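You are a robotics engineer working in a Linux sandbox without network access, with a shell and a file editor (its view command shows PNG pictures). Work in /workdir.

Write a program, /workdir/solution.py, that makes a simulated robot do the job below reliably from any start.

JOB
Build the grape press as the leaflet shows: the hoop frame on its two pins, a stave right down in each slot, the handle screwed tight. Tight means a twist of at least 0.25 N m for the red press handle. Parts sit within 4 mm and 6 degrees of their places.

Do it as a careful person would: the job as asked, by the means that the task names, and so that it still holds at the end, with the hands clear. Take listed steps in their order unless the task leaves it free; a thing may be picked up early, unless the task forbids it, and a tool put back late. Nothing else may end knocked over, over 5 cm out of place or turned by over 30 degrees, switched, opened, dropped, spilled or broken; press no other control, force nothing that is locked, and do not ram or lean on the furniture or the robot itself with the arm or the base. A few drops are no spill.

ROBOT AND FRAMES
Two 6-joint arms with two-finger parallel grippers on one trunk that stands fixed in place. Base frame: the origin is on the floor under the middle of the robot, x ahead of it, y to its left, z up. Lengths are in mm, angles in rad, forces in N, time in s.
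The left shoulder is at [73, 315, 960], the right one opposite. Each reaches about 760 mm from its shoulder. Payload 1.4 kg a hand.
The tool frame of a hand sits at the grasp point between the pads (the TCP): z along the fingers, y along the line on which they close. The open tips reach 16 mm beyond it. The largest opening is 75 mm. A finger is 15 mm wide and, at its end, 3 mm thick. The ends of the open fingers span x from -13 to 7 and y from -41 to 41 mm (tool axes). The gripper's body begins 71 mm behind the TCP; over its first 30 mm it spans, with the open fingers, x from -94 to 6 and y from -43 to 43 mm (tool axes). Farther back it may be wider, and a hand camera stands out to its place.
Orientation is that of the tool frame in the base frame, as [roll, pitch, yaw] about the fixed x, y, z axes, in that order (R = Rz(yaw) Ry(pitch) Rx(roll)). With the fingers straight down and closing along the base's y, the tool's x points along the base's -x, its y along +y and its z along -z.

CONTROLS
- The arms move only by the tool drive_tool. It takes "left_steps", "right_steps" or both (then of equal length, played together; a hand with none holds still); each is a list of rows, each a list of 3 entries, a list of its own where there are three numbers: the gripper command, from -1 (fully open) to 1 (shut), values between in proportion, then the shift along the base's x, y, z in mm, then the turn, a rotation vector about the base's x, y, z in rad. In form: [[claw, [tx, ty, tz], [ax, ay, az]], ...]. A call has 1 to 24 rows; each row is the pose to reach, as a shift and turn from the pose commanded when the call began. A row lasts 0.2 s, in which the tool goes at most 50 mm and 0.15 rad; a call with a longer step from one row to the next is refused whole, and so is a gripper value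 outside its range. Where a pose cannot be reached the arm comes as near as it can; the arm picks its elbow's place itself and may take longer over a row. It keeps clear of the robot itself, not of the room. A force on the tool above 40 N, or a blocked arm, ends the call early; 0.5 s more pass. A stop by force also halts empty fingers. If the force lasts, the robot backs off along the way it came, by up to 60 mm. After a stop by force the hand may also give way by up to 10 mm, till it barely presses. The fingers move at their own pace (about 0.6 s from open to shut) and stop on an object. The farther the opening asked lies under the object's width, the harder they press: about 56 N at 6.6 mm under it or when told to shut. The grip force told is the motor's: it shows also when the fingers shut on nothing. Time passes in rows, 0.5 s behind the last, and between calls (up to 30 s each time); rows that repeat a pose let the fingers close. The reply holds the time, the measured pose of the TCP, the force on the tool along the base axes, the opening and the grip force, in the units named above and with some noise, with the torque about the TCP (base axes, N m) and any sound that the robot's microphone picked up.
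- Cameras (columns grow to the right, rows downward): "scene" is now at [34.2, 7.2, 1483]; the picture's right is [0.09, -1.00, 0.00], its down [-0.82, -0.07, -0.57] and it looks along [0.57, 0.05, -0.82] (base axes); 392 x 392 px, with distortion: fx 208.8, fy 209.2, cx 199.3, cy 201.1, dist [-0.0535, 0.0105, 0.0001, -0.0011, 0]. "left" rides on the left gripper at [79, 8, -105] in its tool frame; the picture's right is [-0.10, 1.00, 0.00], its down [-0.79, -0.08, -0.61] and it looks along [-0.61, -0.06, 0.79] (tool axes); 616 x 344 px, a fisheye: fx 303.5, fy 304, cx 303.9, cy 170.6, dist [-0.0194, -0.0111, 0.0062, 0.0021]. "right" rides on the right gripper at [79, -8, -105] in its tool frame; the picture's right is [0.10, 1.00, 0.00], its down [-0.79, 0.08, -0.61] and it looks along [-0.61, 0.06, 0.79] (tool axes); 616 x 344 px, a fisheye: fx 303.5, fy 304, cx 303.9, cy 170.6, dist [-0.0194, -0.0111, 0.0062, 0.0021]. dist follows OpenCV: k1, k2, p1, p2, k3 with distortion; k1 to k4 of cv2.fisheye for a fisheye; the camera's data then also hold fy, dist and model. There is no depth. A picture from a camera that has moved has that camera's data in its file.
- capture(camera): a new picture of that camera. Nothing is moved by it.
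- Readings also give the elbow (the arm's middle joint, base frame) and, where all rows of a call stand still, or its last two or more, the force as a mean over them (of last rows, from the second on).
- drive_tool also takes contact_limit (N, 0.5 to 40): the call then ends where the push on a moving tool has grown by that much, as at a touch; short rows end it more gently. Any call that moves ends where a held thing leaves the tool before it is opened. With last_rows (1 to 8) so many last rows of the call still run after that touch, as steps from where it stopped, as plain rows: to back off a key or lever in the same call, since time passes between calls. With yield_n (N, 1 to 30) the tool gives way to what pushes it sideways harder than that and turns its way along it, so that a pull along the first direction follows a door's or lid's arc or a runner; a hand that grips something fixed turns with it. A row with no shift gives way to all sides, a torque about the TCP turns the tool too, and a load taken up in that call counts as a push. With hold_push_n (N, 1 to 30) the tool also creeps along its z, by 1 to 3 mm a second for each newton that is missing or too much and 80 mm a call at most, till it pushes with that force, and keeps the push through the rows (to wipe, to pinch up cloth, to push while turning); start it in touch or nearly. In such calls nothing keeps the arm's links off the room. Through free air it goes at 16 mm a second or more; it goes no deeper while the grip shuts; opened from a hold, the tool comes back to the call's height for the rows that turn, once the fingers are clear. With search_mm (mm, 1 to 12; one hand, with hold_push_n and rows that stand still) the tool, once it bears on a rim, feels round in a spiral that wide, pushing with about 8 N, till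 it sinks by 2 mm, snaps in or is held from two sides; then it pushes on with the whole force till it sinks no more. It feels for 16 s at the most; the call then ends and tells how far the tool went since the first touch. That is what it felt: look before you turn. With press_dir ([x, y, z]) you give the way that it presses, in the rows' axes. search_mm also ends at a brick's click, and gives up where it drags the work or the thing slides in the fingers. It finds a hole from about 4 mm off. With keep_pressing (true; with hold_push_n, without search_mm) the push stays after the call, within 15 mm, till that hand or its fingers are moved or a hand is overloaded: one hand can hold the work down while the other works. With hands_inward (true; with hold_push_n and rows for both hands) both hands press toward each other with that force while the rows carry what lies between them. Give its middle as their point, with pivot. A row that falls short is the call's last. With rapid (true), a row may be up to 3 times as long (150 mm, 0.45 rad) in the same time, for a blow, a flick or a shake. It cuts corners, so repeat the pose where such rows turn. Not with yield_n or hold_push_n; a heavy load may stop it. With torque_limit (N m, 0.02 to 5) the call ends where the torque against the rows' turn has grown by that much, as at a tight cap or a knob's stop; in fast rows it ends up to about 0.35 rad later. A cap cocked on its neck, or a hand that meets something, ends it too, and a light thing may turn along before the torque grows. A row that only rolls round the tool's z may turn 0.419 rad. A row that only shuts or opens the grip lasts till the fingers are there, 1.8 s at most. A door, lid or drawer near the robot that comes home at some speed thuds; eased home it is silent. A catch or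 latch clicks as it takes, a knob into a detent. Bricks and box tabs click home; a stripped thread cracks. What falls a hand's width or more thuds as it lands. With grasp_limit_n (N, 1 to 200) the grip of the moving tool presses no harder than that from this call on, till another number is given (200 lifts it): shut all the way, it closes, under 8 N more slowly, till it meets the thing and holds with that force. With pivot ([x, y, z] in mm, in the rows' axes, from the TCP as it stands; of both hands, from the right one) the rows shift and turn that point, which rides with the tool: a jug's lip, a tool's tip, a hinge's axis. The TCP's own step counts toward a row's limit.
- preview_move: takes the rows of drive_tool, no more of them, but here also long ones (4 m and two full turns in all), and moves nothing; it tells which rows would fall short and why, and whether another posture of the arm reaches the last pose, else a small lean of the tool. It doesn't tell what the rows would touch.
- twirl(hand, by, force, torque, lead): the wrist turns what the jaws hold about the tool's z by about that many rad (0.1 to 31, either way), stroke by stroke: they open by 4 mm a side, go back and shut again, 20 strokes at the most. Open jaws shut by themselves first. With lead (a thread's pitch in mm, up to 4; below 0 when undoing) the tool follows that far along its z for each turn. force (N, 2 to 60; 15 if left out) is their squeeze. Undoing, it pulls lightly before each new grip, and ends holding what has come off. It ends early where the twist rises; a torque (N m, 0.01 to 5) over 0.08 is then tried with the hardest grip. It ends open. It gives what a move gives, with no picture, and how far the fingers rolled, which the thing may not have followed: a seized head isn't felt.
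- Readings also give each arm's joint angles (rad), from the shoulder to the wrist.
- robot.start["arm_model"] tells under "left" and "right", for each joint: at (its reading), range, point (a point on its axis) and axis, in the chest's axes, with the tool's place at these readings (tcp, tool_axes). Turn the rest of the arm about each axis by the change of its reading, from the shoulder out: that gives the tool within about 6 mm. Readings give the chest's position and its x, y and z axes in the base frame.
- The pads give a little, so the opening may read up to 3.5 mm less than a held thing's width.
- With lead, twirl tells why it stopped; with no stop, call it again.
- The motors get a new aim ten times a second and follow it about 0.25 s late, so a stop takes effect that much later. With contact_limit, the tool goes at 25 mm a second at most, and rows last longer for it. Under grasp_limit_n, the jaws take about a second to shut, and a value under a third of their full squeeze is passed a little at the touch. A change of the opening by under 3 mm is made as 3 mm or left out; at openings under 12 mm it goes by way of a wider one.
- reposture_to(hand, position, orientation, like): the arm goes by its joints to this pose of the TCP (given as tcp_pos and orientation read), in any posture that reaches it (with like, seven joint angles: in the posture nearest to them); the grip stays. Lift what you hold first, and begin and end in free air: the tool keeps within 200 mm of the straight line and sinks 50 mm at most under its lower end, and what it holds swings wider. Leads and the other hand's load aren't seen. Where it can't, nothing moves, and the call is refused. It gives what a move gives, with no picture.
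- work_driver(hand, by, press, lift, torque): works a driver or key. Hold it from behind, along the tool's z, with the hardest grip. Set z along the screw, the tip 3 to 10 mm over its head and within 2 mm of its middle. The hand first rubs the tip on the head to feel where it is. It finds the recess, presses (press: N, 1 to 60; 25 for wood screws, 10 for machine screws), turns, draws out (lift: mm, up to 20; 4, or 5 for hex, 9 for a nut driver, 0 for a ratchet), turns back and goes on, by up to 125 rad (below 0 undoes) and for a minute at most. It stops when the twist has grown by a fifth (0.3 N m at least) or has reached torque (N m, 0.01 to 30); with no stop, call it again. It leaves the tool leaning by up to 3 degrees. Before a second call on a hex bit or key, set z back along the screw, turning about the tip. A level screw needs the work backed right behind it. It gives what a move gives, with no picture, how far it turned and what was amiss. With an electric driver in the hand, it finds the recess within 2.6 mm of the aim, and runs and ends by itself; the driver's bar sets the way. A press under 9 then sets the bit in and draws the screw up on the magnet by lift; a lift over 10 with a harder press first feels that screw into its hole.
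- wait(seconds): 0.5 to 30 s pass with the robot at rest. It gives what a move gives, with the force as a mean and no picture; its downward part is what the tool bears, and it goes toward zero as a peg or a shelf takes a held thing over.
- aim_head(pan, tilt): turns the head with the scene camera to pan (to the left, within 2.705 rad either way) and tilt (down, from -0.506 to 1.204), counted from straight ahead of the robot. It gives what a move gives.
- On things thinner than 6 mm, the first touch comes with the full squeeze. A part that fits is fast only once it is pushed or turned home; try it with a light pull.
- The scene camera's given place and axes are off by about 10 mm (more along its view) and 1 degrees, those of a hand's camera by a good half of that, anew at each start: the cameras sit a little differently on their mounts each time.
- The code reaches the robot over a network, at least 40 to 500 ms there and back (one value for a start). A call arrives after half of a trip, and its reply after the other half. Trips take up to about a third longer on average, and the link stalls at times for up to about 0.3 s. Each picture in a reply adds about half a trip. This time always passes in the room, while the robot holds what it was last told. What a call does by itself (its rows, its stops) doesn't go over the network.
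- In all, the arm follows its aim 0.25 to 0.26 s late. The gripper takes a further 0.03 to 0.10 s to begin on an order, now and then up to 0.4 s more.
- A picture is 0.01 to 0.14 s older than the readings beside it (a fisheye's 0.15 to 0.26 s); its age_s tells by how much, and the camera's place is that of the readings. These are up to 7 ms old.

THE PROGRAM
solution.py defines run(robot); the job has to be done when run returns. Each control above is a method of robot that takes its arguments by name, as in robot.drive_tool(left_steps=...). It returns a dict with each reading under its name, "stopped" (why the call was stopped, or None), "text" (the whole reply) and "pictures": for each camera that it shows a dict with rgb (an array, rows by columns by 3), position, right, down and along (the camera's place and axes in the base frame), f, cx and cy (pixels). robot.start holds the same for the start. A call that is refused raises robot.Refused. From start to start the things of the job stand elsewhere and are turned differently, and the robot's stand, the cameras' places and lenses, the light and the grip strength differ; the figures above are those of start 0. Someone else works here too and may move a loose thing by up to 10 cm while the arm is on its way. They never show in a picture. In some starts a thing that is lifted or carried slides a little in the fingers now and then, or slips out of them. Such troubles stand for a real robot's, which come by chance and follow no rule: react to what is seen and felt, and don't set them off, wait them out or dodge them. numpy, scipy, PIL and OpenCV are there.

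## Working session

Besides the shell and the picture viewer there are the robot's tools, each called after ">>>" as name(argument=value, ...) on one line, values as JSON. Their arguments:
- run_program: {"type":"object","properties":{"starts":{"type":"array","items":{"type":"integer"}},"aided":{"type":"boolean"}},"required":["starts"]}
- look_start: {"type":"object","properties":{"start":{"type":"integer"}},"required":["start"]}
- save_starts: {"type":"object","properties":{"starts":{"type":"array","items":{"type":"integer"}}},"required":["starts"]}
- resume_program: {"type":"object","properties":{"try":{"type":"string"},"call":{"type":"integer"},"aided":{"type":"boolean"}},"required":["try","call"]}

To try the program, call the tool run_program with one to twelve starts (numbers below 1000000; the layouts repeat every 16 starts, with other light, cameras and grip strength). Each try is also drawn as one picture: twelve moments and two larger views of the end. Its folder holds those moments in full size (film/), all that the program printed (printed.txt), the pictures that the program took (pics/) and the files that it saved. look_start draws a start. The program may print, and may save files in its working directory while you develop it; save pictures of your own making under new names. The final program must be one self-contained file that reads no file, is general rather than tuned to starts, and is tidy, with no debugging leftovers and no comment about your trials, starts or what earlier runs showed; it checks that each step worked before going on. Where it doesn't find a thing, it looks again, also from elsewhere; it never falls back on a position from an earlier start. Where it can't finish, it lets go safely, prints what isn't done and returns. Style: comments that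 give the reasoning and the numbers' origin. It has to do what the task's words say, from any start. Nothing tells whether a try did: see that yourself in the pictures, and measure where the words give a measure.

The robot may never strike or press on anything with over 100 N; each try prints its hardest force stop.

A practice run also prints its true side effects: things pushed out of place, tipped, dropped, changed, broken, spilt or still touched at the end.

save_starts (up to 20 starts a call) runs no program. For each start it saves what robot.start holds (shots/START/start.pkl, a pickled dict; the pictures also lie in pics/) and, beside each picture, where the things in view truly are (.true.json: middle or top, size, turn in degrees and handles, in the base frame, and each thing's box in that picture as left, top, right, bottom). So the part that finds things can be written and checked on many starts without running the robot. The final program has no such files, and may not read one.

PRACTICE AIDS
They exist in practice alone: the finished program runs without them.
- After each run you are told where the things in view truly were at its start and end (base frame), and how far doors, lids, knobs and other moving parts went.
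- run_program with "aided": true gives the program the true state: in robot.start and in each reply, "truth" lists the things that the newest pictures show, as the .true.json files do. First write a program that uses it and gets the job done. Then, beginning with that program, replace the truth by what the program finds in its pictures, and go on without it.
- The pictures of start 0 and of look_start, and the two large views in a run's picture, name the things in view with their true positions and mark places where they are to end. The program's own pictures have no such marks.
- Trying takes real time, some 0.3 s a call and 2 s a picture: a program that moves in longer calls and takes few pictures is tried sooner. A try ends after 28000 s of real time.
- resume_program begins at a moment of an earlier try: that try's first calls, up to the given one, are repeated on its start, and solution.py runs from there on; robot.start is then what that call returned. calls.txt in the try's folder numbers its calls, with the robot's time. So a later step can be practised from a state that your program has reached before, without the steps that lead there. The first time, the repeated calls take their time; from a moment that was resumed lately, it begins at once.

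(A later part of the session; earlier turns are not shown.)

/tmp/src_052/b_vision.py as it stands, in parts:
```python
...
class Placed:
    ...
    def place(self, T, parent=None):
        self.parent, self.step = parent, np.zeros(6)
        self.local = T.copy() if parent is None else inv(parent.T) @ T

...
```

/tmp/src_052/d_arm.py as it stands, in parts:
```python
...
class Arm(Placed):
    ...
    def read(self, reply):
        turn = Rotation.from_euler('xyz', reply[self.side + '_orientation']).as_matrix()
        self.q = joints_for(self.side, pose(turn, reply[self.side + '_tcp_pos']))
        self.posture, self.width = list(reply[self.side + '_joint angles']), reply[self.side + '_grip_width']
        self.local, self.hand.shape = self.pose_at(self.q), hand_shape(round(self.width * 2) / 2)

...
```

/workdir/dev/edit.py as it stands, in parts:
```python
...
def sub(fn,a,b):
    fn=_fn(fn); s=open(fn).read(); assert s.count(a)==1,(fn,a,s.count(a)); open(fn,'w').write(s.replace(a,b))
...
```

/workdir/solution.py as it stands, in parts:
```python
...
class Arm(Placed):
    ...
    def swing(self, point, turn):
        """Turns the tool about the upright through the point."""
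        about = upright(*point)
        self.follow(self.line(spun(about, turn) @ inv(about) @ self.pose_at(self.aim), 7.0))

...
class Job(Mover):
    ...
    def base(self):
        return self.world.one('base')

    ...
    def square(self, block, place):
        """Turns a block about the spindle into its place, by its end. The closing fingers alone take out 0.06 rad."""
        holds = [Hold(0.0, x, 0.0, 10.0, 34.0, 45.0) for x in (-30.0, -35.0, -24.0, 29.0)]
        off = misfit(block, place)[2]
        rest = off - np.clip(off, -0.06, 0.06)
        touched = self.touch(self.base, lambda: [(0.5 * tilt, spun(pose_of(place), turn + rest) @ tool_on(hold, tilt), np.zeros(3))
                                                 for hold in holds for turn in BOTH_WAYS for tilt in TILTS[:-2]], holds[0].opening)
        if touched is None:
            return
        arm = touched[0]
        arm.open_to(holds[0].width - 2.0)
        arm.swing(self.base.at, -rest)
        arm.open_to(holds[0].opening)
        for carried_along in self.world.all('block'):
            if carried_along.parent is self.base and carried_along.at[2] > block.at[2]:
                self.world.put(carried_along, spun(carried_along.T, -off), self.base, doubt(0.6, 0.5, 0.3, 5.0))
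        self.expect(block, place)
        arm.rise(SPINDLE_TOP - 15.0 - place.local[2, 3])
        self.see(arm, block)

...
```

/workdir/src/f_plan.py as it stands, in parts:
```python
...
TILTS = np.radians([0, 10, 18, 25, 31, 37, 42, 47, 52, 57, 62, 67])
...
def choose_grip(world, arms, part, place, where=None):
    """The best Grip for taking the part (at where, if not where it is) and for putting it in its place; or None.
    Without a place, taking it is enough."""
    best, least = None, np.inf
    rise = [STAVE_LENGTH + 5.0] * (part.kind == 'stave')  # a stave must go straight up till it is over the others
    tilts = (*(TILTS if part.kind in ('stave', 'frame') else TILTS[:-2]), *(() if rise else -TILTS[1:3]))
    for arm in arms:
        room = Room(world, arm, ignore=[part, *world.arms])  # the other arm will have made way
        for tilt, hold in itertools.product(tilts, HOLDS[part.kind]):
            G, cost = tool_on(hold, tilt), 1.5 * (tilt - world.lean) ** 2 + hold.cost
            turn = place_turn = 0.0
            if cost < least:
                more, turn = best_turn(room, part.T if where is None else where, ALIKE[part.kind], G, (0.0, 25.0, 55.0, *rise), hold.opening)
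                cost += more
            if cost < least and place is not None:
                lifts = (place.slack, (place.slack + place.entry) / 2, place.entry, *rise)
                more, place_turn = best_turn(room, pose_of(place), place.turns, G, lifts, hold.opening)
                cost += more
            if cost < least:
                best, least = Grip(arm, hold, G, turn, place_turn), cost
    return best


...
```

```bash
cd /workdir && cat dev/edit.py && cat dev/dr.sh dev/sy.sh dev/b.sh && cat src/d_arm.py
```

```text
import os; os.chdir('/workdir')
def _fn(fn): return fn if '/' in fn else 'src/'+[f for f in os.listdir('src') if f.startswith(fn)][0]
def sub(fn,a,b):
    fn=_fn(fn); s=open(fn).read(); assert s.count(a)==1,(fn,a,s.count(a)); open(fn,'w').write(s.replace(a,b))
def block(fn,start,end,new):
    fn=_fn(fn); s=open(fn).read(); assert s.count(start)==1,(start,s.count(start)); i=s.index(start); j=s.index(end,i+1) if end else len(s); open(fn,'w').write(s[:i]+new+s[j:])
#!/bin/bash
# dev/dr.sh N... : dry runs on two cores, summary only; details in /tmp/d1.txt /tmp/d2.txt
cd /workdir; A=(); B=(); i=0; for s in "$@"; do if ((i++ % 2)); then A+=($s); else B+=($s); fi; done
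python dev/dry.py "${A[@]}" > /tmp/d1.txt 2>&1 & python dev/dry.py "${B[@]}" > /tmp/d2.txt 2>&1; wait
cat /tmp/d1.txt /tmp/d2.txt | sort -n | awk '{n=0;w=0;t=0; for(i=1;i<=NF;i++){if($i~/!!|LIMIT|Error/)n++; if($i~/NOW|BAD/)w++; if($i~/>T/)t++}; printf "%s:%s b%d nw%d r%d %s | ", $1,$2,n,w,t,$NF}'; echo
#!/bin/bash
# dev/sy.sh seeds... : made-up layouts on two cores; failures only. details /tmp/sy?.txt
cd /workdir; A=(); B=(); i=0; for s in "$@"; do if ((i++ % 2)); then A+=($s); else B+=($s); fi; done
export OMP_NUM_THREADS=1 OPENBLAS_NUM_THREADS=1
python dev/syn.py "${A[@]}" > /tmp/sy1.txt 2>&1 & python dev/syn.py "${B[@]}" > /tmp/sy2.txt 2>&1; wait
cat /tmp/sy?.txt | wc -l; grep -h -E '!!' /tmp/sy?.txt | sed -E 's/^seed ([0-9]+) .*!!(.+)!!$/\2: \1/' | sort | awk -F': ' '{k=$1": "$2; a[k]=a[k]" "$NF} END{for(k in a) print k a[k]}' | sort | cut -c1-250
for p in LIMIT BAD NOW; do echo $p $(grep -h $p /tmp/sy?.txt | cut -d' ' -f2); done
#!/bin/bash
# dev build: dev/b.sh "args of dev_run" [extra code on stdin with -]
cd /workdir; { cat src/*.py dev/hooks.py | sed "s/^        if merits\[best\] < /        DEV['merits'] = '%.2f vs %.2f' % (merits[best], np.max(merits * others))\n&/"; [ "$2" = "-" ] && cat; echo "def run(robot): dev_run(robot, $1)"; } > solution.py; python -c "import ast;ast.parse(open('/workdir/solution.py').read())"


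# ----------------------------------------------------------------------------------------------
# An arm: what its readings mean, and how to move it truly
# ----------------------------------------------------------------------------------------------

STIFFNESS = np.array([80e3, 80e3, 80e3, 10e3, 10e3, 10e3])  # N mm per rad of a joint's lag, from lag against force
# By how much friction holds each joint behind its command, turning backward and forward, as measured at rest.
LAGS = np.array([[-3.0, -13.0, -9.0, -1.0, -5.5, -5.0], [4.0, 11.5, 2.5, 4.5, 4.5, 3.0]]) * 1e-3
RUN_UP = np.array([10.0, 0.0, 0.0, 0.0, 9.0, 9.0]) * 1e-3  # more than the backlash of the joints that bear no weight
# An arm's errors, sized from comparing its readings with its camera: the six joints' zeros; the sag of three joints;
# two links' lengths and the sideways offset; a step at the tool; a step at the shoulder; and a rest that is local.
REST_ERROR = np.array([0.5, 0.5, 0.5, 2e-3, 2e-3, 2e-3])
ERROR_SIZE = np.r_[0.01, 0.02, 0.02, 0.055, 0.025, 0.035, 0.01, 0.01, 0.01, 3.0, 3.0, 3.0,
                   1.0, 1.0, 3.0, 6e-3, 6e-3, 1e-3, 12.0, 6.0, 7.0, 8e-3, 8e-3, 1e-3, REST_ERROR]
NO_WRENCH = np.zeros(6)


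class Setback(Exception):
    """A step did not work; it can be tried again."""


def wrench_of(force, lever=(0.0, 0.0, 0.0)):
    """The wrench of a force that acts lever away from the TCP."""
    return np.r_[force, np.cross(lever, force)]


def true_pose(side, q, errors):
    upper, fore, hand = np.sin(np.cumsum(q[1:4]) - [0.0, FOREARM_BEND, 0.0])
    q = q + errors[:6]
    q[1:4] += errors[6:9] * [0.6 * upper + 0.4 * fore, fore, hand]  # sag grows with the weight's lever
    elbow, wrist, T = links(side, q)
    shoulder = ARM_AXIS[side] + rot_z(q[0]) @ SHOULDER
    T[:3, 3] += errors[9:12] @ [(elbow - shoulder) / UPPER_ARM, (wrist - elbow) / FOREARM, toward(q[0] + np.pi / 2)]
    T = shifted(T @ moved(np.eye(4), errors[12:18]), -shoulder)
    return moved(shifted(moved(np.eye(4), errors[18:24]) @ T, shoulder), errors[24:])


class Arm(Placed):
    """T is the tool's true pose as far as it is known. Paths are lists of joint angles, one for each row."""

    def __init__(self, robot, side, on_reply):
        self.robot, self.side, self.on_reply = robot, side, on_reply
        self.axis, self.errors = ARM_AXIS[side], np.zeros(len(ERROR_SIZE))
        self.parent, self.step, self.lags, self.turned = None, np.zeros(6), LAGS.copy(), np.zeros(6)
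        self.load, self.claw, self.q = None, -1.0, None
        self.hand = Body('hand', hand_shape(OPEN), np.eye(4))
        self.hand.parent = self
        self.read(robot.start)
        self.forget()

    def read(self, reply):
        turn = Rotation.from_euler('xyz', reply[self.side + '_orientation']).as_matrix()
        self.q = joints_for(self.side, pose(turn, reply[self.side + '_tcp_pos']))
        self.posture, self.width = list(reply[self.side + '_joint angles']), reply[self.side + '_grip_width']
        self.local, self.hand.shape = self.pose_at(self.q), hand_shape(round(self.width * 2) / 2)

    def distance(self, points):
        """From the arm's upright axis."""
        return np.linalg.norm(np.asarray(points)[..., :2] - self.axis[:2], axis=-1)

    def pose_at(self, q):
        return true_pose(self.side, q, self.errors)

    def slopes(self):
        return slopes(lambda errors: true_pose(self.side, self.q, errors), self.errors)

    def correct(self, change):
        self.errors = self.errors + change
        self.local = self.pose_at(self.q)

    def solve(self, T, rounds=3):
        """The joint readings at which the tool truly has the pose T."""
        told = T
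        for _ in range(rounds):
            q = joints_for(self.side, told)
            told = T @ inv(self.pose_at(q)) @ forward(self.side, q)
        return joints_for(self.side, told)

    def forget(self):
        """Rows count from the pose last commanded, which is unknown at first, after a stop and after a push by force."""
        self.aim, self.led, self.commanded, self.in_step = self.q, self.q, forward(self.side, self.q), False

    def resync(self):
        """Makes the commanded pose known again, if need be: it becomes the present one, which also ends any push."""
        if not self.in_step:
            self.forget()
            turn = Rotation.from_matrix(self.commanded[:3, :3]).as_euler('xyz')
            with contextlib.suppress(self.robot.Refused):
                self.on_reply(self.robot.reposture_to(hand=self.side, position=self.commanded[:3, 3].tolist(),
                                                      orientation=turn.tolist(), like=self.posture))
                self.in_step = True

    def drive(self, steps, **options):
        """Plays rows of shift and turn with the present grip."""
        rows = [[self.claw, step[:3].tolist(), step[3:].tolist()] for step in steps]
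        try:
            reply = self.robot.drive_tool(**{self.side + '_steps': rows}, **options)
        except self.robot.Refused as refusal:
            raise Setback(f'a move of the {self.side} arm was refused: {refusal}') from refusal
        self.on_reply(reply)
        # A row that falls short also ends the call; only the text tells of that.
        trouble = reply['stopped'] or next((line for line in reply['text'].splitlines() if 'out of reach' in line), None)
        if trouble or options:
            self.forget()
        if trouble:
            raise Setback(trouble)

    def send(self, poses):
        """Plays commanded poses, with more rows between them where a step would be too long."""
        rows, last = [], self.commanded
        for T in poses:
            step = step_between(last, T)
            n = int(max(np.linalg.norm(step[:3]) / 48.0, np.linalg.norm(step[3:]) / 0.145)) + 1
            rows += [moved(last, step * (k + 1) / n) for k in range(n)]
            last = T
        for part in np.array_split(np.array(rows), (len(rows) + 23) // 24):
            self.drive([step_between(self.commanded, T) for T in part])
            self.commanded = part[-1]

    def lead(self, q, wrench):
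        """How far the joints' commands must lead for the tool to exert the wrench and bear its load."""
        if self.load is not None:
            lever = self.pose_at(q)[:3, :3] @ apply(self.load.local, self.load.shape.box.mean(0))
            wrench = wrench + wrench_of(WEIGHTS[self.load.kind] * UP, lever)
        return slopes(lambda angles: forward(self.side, angles), q).T @ wrench / STIFFNESS if wrench.any() else 0.0

    def follow(self, path, wrench=NO_WRENCH, hold=1):
        """Goes along the path, each joint led by its lag. The wrench may be one for each row."""
        poses = []
        for q, exerted in zip(path, np.broadcast_to(wrench, (len(path), 6))):
            led = q + self.lead(q, exerted)
            change, self.aim, self.led = led - self.led, q, led
            back = (change * self.turned < 0.0) & (np.abs(change) > 6e-4)
            self.turned = np.where(back, change, self.turned + np.copysign(change, self.turned))  # since it last reversed
            lag = np.where(self.turned < 0.0, *self.lags)
            lag[1] *= 0.1 + 0.9 * self.distance(forward(self.side, q)[:3, 3]) / 480.0  # grows with the load
            poses.append(forward(self.side, np.clip(led + lag, LOWEST - RESERVE, HIGHEST + RESERVE)))
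        self.send(poses + poses[-1:] * hold)

    def learn_lags(self):
        """To be called at rest in free air. The joints stick and slip, so one miss counts only in part."""
        ran = np.abs(self.turned) > np.where(RUN_UP > 0.0, 0.005, 0.05)
        miss = self.aim - self.q
        miss[1:4] -= miss[2] * np.array([-0.5, 1.0, -0.5])  # noise in the readings, where it hardly moves the tool
        self.lags[(self.turned >= 0.0).astype(int), np.arange(6)] += 0.25 * ran * np.clip(miss, -0.006, 0.006)
        self.lags = np.clip(self.lags, LAGS - 0.005, LAGS + 0.005)

    def insist(self, most=3.0):
        """Brings the tool to the height aimed at, against a sticking shoulder or with up to most N on what is under it."""
        force, give = 0.0, np.sum(slopes(lambda q: forward(self.side, q), self.aim)[2] ** 2 / STIFFNESS)  # mm a newton
        while abs(self.shortfall()[2]) > 1.8 and abs(force) < most:
            force += np.sign(force or self.shortfall()[2]) * np.clip(abs(self.shortfall()[2]) / give, 0.6, most - abs(force) + 0.01)
            self.follow([self.aim], wrench_of(force * UP), hold=0)
            if force * self.shortfall()[2] < 0.0:
                break

    def shortfall(self):
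        return self.pose_at(self.aim)[:3, 3] - self.at

    def line(self, T, pace):
        """The path straight from the pose aimed at to T, at up to pace mm a row."""
        start = self.pose_at(self.aim)
        step = step_between(start, T)
        n = int(max(np.linalg.norm(step[:3]), 300.0 * np.linalg.norm(step[3:])) / pace) + 1
        return [self.solve(moved(start, step * (k + 1) / n)) for k in range(n)]

    def slide(self, by, pace=12.0, insist=0.0):
        """Shifts the tool straight; returns by how much it falls short, as a vector."""
        self.follow(self.line(shifted(self.pose_at(self.aim), by), pace))
        self.insist(insist)
        return self.shortfall()

    def swing(self, point, turn):
        """Turns the tool about the upright through the point."""
        about = upright(*point)
        self.follow(self.line(spun(about, turn) @ inv(about) @ self.pose_at(self.aim), 7.0))

    def wiggle(self, point):
        """Swings to and fro till what has jammed under the tool sinks."""
        for turn in (0.045, -0.09, 0.045):
            if self.shortfall()[2] < -8.0:
                self.swing(point, turn)
        return self.shortfall()

    def settle(self, T, path=(), rounds=5):
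        """Comes to rest at T in free air, ready to go straight down from there.

        The three sideways joints always come from the same side, so their backlash repeats. Sinking leaves
        them as they are, so the run-up is repeated till they stand right."""
        q = self.solve(T)
        for tries in range(rounds):
            if tries == 3:  # a miss that lasts may lie in the commanded pose
                self.in_step = False
                self.resync()
            self.follow([*path] + [q - share * RUN_UP for share in (1.0, 1.0, 0.6, 0.3, 0.0)])
            if np.linalg.norm((T[:3, 3] - self.at) / [12.0, 12.0, 30.0]) > 1.0:  # more than friction and sag explain
                self.in_step = False
                raise Setback(f'the {self.side} arm did not get to its place')
            self.learn_lags()
            path, miss = (), step_between(self.pose_at(np.where(RUN_UP > 0.0, self.q, q)), T)
            if np.linalg.norm(miss[:3]) < 0.8 and np.linalg.norm(miss[3:]) < 0.006:
                break
        if self.shortfall()[2] > 3.0:
            self.insist()

    def rise(self, height):
        """Goes straight up by the height, or as far as the joints allow."""
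        path = self.line(shifted(self.pose_at(self.aim), height * UP), 15.0)
        self.follow([self.aim, *itertools.takewhile(lambda q: leeway(q) > min(leeway(self.aim) - 0.01, 0.02), path)])

    def aim_grip(self, width):
        """Sets the opening for the rows to come; 0 holds with the full force."""
        self.claw = float(np.clip(1.0 - 2.0 * width / OPEN, -1.0, 1.0))

    def open_to(self, width):
        self.aim_grip(width)
        self.send([self.commanded] * 2)
```

```bash
cd /workdir && cp -r src /tmp/src_055 && python - <<'E'
exec(open('/workdir/dev/edit.py').read())
sub('f',"""    tilts = (*(TILTS if part.kind in ('stave', 'frame') else TILTS[:-2]), *(() if rise else -TILTS[1:3]))
""","""    # The two flattest tilts serve only for far staves, and to lay a far frame nearer.
    flat = rise or (part.kind == 'frame' and (place is None or place.parent is None))
    tilts = (*(TILTS if flat else TILTS[:-2]), *(() if rise else -TILTS[1:3]))
""")
E
time dev/dr.sh $(seq 0 15); cat /tmp/d1.txt /tmp/d2.txt | sort -n | cut -c1-420
```

```text
0:9s b0 nw0 r2 crankL40 | 1:13s b0 nw0 r3 crankL40 | 2:7s b0 nw0 r1 crankL40 | 3:10s b0 nw0 r1 crankL40 | 4:6s b0 nw0 r0 crankL40 | 5:9s b0 nw0 r2 crankR40 | 6:8s b0 nw0 r1 crankL40 | 7:7s b0 nw0 r0 crankL40 | 8:9s b0 nw0 r1 crankL40 | 9:6s b0 nw0 r0 crankR40 | 10:9s b0 nw0 r1 crankL40 | 11:17s b0 nw0 r1 crankR40 | 12:8s b0 nw0 r1 crankR40 | 13:8s b0 nw0 r1 crankL40 | 14:6s b0 nw0 r0 crankL40 | 15:8s b0 nw0 r1 crankL40 | 
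0 9s blL10/0.60>T(0.90) [base L t18 roll28 lw0.55 [-156.    0.]] L489 R559 | stR47/0.30(0.92) [board R t42 roll-0 lw0.25 [-75.   6.]] boR37/0.31(0.55) blR47/0.74(0.40) blR42/0.98(0.52) blL31/1.03(0.44) frL25/0.45>T(0.71) frL42/0.49 w390/0.5(0.53) stL37/0.63 w390/0.8(0.52) stL42/1.10 w390/1.0(0.64) stL42/0.82 w390/0.9(0.70) stL42/1.02 w390/0.8(0.63) stL52/0.57 w390/0.5(0.62) stL31/0.35 w390/0.9(0.76) stL25/0.40(0.59) 
1 13s [base L t9 roll89 lw0.41 [-48.  14.]] [base L t10 roll27 lw0.66 [-60.  12.]] L522 R644 | [strainer R t57 roll101 lw0.08 [-32. -38.]] stR52/0.31(0.44) boR52/0.36(0.40) blR18/0.50>T(0.50) blL47/0.78(0.37) blL31/0.25(0.60) [block R t37 roll3 lw0.59 [-60. -45.]] blR31/0.46>T(0.80) blL47/1.04(0.36) frL52/0.23>T(0.49) frL42/0.89 w390/0.9(0.83) stL42/0.51 w390/0.8(0.55) stL52/1.10 w390/1.0(0.67) stL47/0.91 w390/0.9(0.
2 7s blL10/0.93>T(0.91) [base L t0 roll-34 lw0.53 [-72. -12.]] L454 R502 | stR25/0.79(0.59) boR25/0.93(0.54) blR25/0.94(0.44) blL18/0.47(0.50) blL25/1.15(0.43) frL52/0.03 w390/0.9(0.91) stL31/0.72 w390/0.9(0.60) stL37/0.88 w390/1.0(0.72) stL37/0.64 w390/0.9(0.77) stL37/0.79 w390/0.9(0.73) stL37/0.57 w390/0.6(0.52) stL25/0.51(0.63) stL25/0.48(0.66) stL25/0.90(0.62) stL18/0.77(0.57) stL25/0.89(0.63) stL25/0.47(0.66) st
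3 10s [base L t10 roll30 lw0.61 [-96.   0.]] L493 R550 | stR31/0.39(0.42) boR37/0.35(0.63) blR42/0.65(0.42) [block R t52 roll89 lw0.35 [-74. -12.]] blR42/0.30(0.55) blR42/0.38(0.42) frL31/0.20>T(0.34) frL42/0.07 w390/0.9(0.96) stL37/0.57 w390/0.9(0.53) stL42/1.05 w390/1.0(0.59) stL42/0.78 w390/0.9(0.67) stL42/0.98 w390/0.9(0.61) stL52/0.54 w390/0.5(0.63) stL31/0.30 w390/1.0(0.71) stL25/0.36(0.59) stL25/0.86(0.56) stL
4 6s [base L t0 roll35 lw0.71 [-96. -12.]] L396 R521 | stR31/0.40(0.67) boR31/0.59(0.63) blL18/0.80(0.50) blR31/1.11(0.42) blR31/0.93(0.43) frL52/0.24 w390/1.0(0.96) stL25/0.72(0.51) stL25/0.81(0.60) stL25/0.84(0.63) stL25/0.85(0.57) stL25/0.62(0.59) stL18/0.54(0.55) stL18/0.54(0.55) stL18/0.76(0.56) stL18/0.77(0.61) stL18/0.78(0.51) stL18/0.43(0.57) stL18/0.42(0.53) coR25/0.91(0.43) haR25/0.57(0.26) crankL40
5 9s blR10/0.51>T(0.92) coR10/0.80>T(0.90) [base R t10 roll65 lw0.53 [-120.  -12.]] L504 R475 | stR25/0.38(0.72) boR47/0.28(1.11) blR18/0.59(0.41) blL31/0.36(0.51) blR25/1.13(0.60) frL52/0.37 w390/0.5(0.39) stL31/0.94 w390/0.9(0.58) stL25/0.36(0.57) stL37/0.37 w390/0.9(0.74) stL47/0.77 w390/0.9(0.53) stL42/0.67 w390/1.0(0.55) stL42/0.87 w390/0.9(0.58) stL47/0.59 w390/0.8(0.62) stL37/0.28 w390/1.0(0.60) stL31/0.47 w39
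6 8s [base R t10 roll26 lw0.68 [-36.  12.]] L485 R504 | stR25/0.30(0.57) boR25/0.55(0.52) blR31/0.79(0.45) blR25/0.56(0.46) [block R t42 roll-2 lw0.11 [-75.   8.]] blR42/0.41(0.68) frL10/0.36>T(0.77) frL42/0.84 w390/0.9(0.91) stL47/0.52 w390/0.9(0.67) stL42/0.77 w390/1.0(0.70) stL42/0.55 w390/0.9(0.72) stL42/0.72 w390/0.8(0.62) stL31/0.35 w390/1.0(0.52) stL25/0.36(0.60) stL37/0.62 w390/0.9(0.53) stL25/0.91(0.65) stL2
7 7s L434 R507 | stR25/0.91(0.55) boR25/1.15(0.50) blR31/0.68(0.52) blL31/0.32(0.82) blL18/0.46(0.43) frL52/0.42 w390/1.0(0.99) stL31/0.58 w390/1.0(0.51) stL31/0.71 w390/1.0(0.69) stL31/0.52 w390/0.9(0.70) stL31/0.65 w390/0.6(0.64) stL25/0.43(0.53) stL18/0.47(0.49) stL25/0.57(0.41) stL18/0.77(0.54) stL18/0.69(0.59) stL25/0.74(0.60) stL18/0.56(0.52) stL25/0.57(0.65) coR25/0.98(0.55) haR25/0.54(0.29) crankL40
8 9s [base L t10 roll27 lw0.61 [-96.  24.]] L494 R568 | stR37/0.96(0.52) boR37/0.77(0.47) blL31/0.79(0.34) blR47/0.87(0.53) blR47/0.78(0.41) frL18/0.51>T(0.88) frL52/0.38 w390/1.0(0.75) stL37/0.58 w390/0.9(0.57) stL42/0.82 w390/1.0(0.58) stL42/0.59 w390/0.9(0.66) stL42/0.76 w390/0.9(0.61) stL47/0.46 w390/0.6(0.54) stL31/0.34 w390/1.0(0.68) stL25/0.40(0.59) stL25/0.91(0.54) stL25/0.89(0.70) stL25/0.90(0.60) stL25/0.53
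9 6s L802 R376 | stR18/0.85(0.69) boR25/0.62(0.81) blR10/0.65(0.19) blR0/0.77(0.27) blR10/0.53(0.41) frR52/1.03 w390/1.0(0.85) stR42/0.42 w450/0.7(0.81) stR37/0.56 w520/1.0(1.02) stR42/0.52 w450/1.0(0.91) stR37/0.84 w450/1.0(0.38) stR57/0.51 w450/0.9(0.80) stR37/1.03 w390/0.3(0.48) stR31/0.71 w390/0.6(0.74) stR25/0.75(0.74) stR25/0.67(0.71) stR52/0.57 w390/0.9(0.65) stR25/0.57(0.75) stR25/0.72(0.56) coR10/0.92(0.49) 
10 9s [base L t0 roll30 lw0.46 [-84.  24.]] L482 R503 | stR25/0.31(0.59) boR47/0.40(1.20) blL31/0.57(0.44) blR31/0.64(0.58) blR31/0.55(0.58) frL18/0.38>T(0.91) frL42/0.98 w390/1.0(1.00) stL47/0.60 w390/0.8(0.58) stL42/0.88 w390/1.0(0.68) stL37/0.75 w390/0.9(0.56) stL42/0.84 w390/0.9(0.68) stL47/0.54 w390/0.6(0.59) stL25/0.42(0.57) stL42/0.83 w390/0.6(0.39) stL25/0.88(0.59) stL25/0.90(0.71) stL25/0.87(0.59) stL25/0.52
11 17s [base R t10 roll-35 lw0.63 [-96.  36.]] L571 R495 | stR37/0.42(1.02) [board R t62 roll-100 lw0.26 [-51.  55.]] boR47/0.37(1.20) blR31/0.35(0.49) blR25/0.56(0.54) blR31/0.41(0.49) frL52/0.44>T(0.65) frL52/0.67 w390/0.8(0.50) stL67/0.37 w390/0.9(0.37) stL57/0.74 w390/1.0(0.50) stL57/0.54 w390/0.9(0.60) stL62/0.65 w390/0.8(0.63) stL57/0.34 w390/1.0(0.59) stL42/0.30 w390/0.9(0.58) stL62/0.66 w390/0.9(0.41) stL37/1
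12 8s blR10/0.90>T(0.94) [base R t0 roll-38 lw0.66 [-84.  12.]] L480 R430 | stR18/0.69(0.60) boR37/0.48(1.09) blR18/0.93(0.45) blR18/1.02(0.53) [block R t42 roll3 lw0.20 [-56. -50.]] blR47/0.22(0.81) frL10/0.16(0.14) stL42/0.50 w390/1.0(0.62) stL37/0.75 w390/1.0(0.57) stL37/0.55 w390/0.9(0.57) stL42/0.62 w390/0.8(0.62) stL31/0.33 w390/1.0(0.64) stL25/0.39(0.62) stL31/0.68 w390/0.9(0.54) stL25/0.92(0.69) stL25/0.83(0.
13 8s [base L t0 roll29 lw0.53 [-96. -12.]] L459 R516 | stR25/0.43(0.48) boR31/0.79(0.66) blL25/1.00(0.43) blR31/0.79(0.46) blL31/0.54(0.51) frL10/0.42>T(0.68) frL52/0.92 w390/1.0(0.93) stL31/0.63 w390/0.6(0.57) stL37/0.76 w390/1.0(0.69) stL37/0.55 w390/0.9(0.73) stL37/0.70 w390/0.9(0.69) stL37/0.51 w390/0.9(0.49) stL25/0.45(0.63) stL18/0.43(0.47) stL25/0.87(0.63) stL18/0.77(0.56) stL25/0.88(0.62) stL25/0.55(0.65) st
14 6s L466 R510 | stR25/0.88(0.52) boR25/0.95(0.47) blR31/0.64(0.50) blL18/0.43(0.46) blR31/0.62(0.50) frL52/0.64 w390/1.0(0.95) stL37/0.61 w390/0.9(0.68) stL37/0.63 w390/1.0(0.65) stL37/0.44 w390/0.9(0.69) stL37/0.57 w390/0.9(0.64) stL31/0.33 w390/1.0(0.55) stL25/0.43(0.62) stL25/0.40(0.64) stL25/0.75(0.63) stL18/0.72(0.55) stL25/0.77(0.60) stL25/0.59(0.64) stL25/0.57(0.61) coR25/0.64(0.52) haR25/0.60(0.28) crankL40
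15 8s [base L t0 roll23 lw0.64 [-96. -12.]] L431 R535 | stR37/0.48(0.78) boR37/0.43(0.74) blR37/1.20(0.57) blL18/0.36(0.58) blR37/1.21(0.57) frL25/0.39>T(0.51) frL42/0.51 w390/1.0(1.05) stL25/0.62(0.54) stL31/0.90 w390/1.0(0.65) stL31/0.97 w390/1.0(0.72) stL31/0.95 w390/0.9(0.70) stL31/0.93 w390/0.7(0.51) stL25/0.47(0.65) stL25/0.51(0.70) stL25/0.88(0.60) stL18/0.77(0.59) stL18/0.72(0.54) stL31/0.80 w390/0.7(0.47) st
real	1m18.502s
user	2m18.786s
sys	0m1.729s
```

```bash
cd /workdir && python - <<'E'
exec(open('/workdir/dev/edit.py').read())
sub('h',"""        arm.swing(self.base.at, -rest)
""","""        with contextlib.suppress(Setback):  # at the end of the reach, what has been gained is kept
            arm.swing(self.base.at, -rest)
""")
E
dev/dr.sh $(seq 16 47); dev/b.sh ""; tail -3 solution.py; df -h /workdir | tail -1; du -sh runs
```

```text
0:9s b0 nw0 r2 crankL40 | 0:9s b0 nw0 r2 crankL40 | 1:13s b0 nw0 r3 crankL40 | 1:16s b0 nw0 r4 crankL40 | 2:7s b0 nw0 r1 crankL40 | 2:7s b0 nw0 r1 crankL40 | 3:9s b0 nw0 r1 crankL40 | 3:9s b0 nw0 r1 crankL40 | 4:6s b0 nw0 r0 crankL40 | 4:6s b0 nw0 r0 crankL40 | 5:8s b0 nw0 r2 crankR40 | 5:9s b0 nw0 r2 crankR40 | 6:8s b0 nw0 r1 crankL40 | 6:8s b0 nw0 r1 crankL40 | 7:6s b0 nw0 r0 crankL40 | 7:6s b0 nw0 r0 crankL40 | 8:10s b0 nw0 r1 crankL40 | 8:10s b0 nw0 r1 crankL40 | 9:6s b0 nw0 r0 crankR40 | 9:6s b0 nw0 r0 crankR40 | 10:8s b0 nw0 r1 crankL40 | 10:9s b0 nw0 r1 crankL40 | 11:16s b0 nw0 r1 crankR40 | 11:16s b0 nw0 r1 crankR40 | 12:8s b0 nw0 r1 crankR40 | 12:8s b0 nw0 r1 crankR40 | 13:11s b0 nw0 r1 crankL40 | 13:11s b0 nw0 r1 crankL40 | 14:6s b0 nw0 r0 crankL40 | 14:6s b0 nw0 r0 crankL40 | 15:7s b0 nw0 r1 crankL40 | 15:8s b0 nw0 r1 crankL40 | 
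        say(traceback.format_exc()); _print(traceback.format_exc()[-200:]); dump((job, k, DEV['calls'], DEV['n']), 'fail.pkl'); say('===== FAIL')
        for c in ('left', 'right', 'scene'): robot.capture(camera=c)
def run(robot): dev_run(robot, )
/dev/vda        252G  6.2G   75G   8% /
4.8G	runs
```

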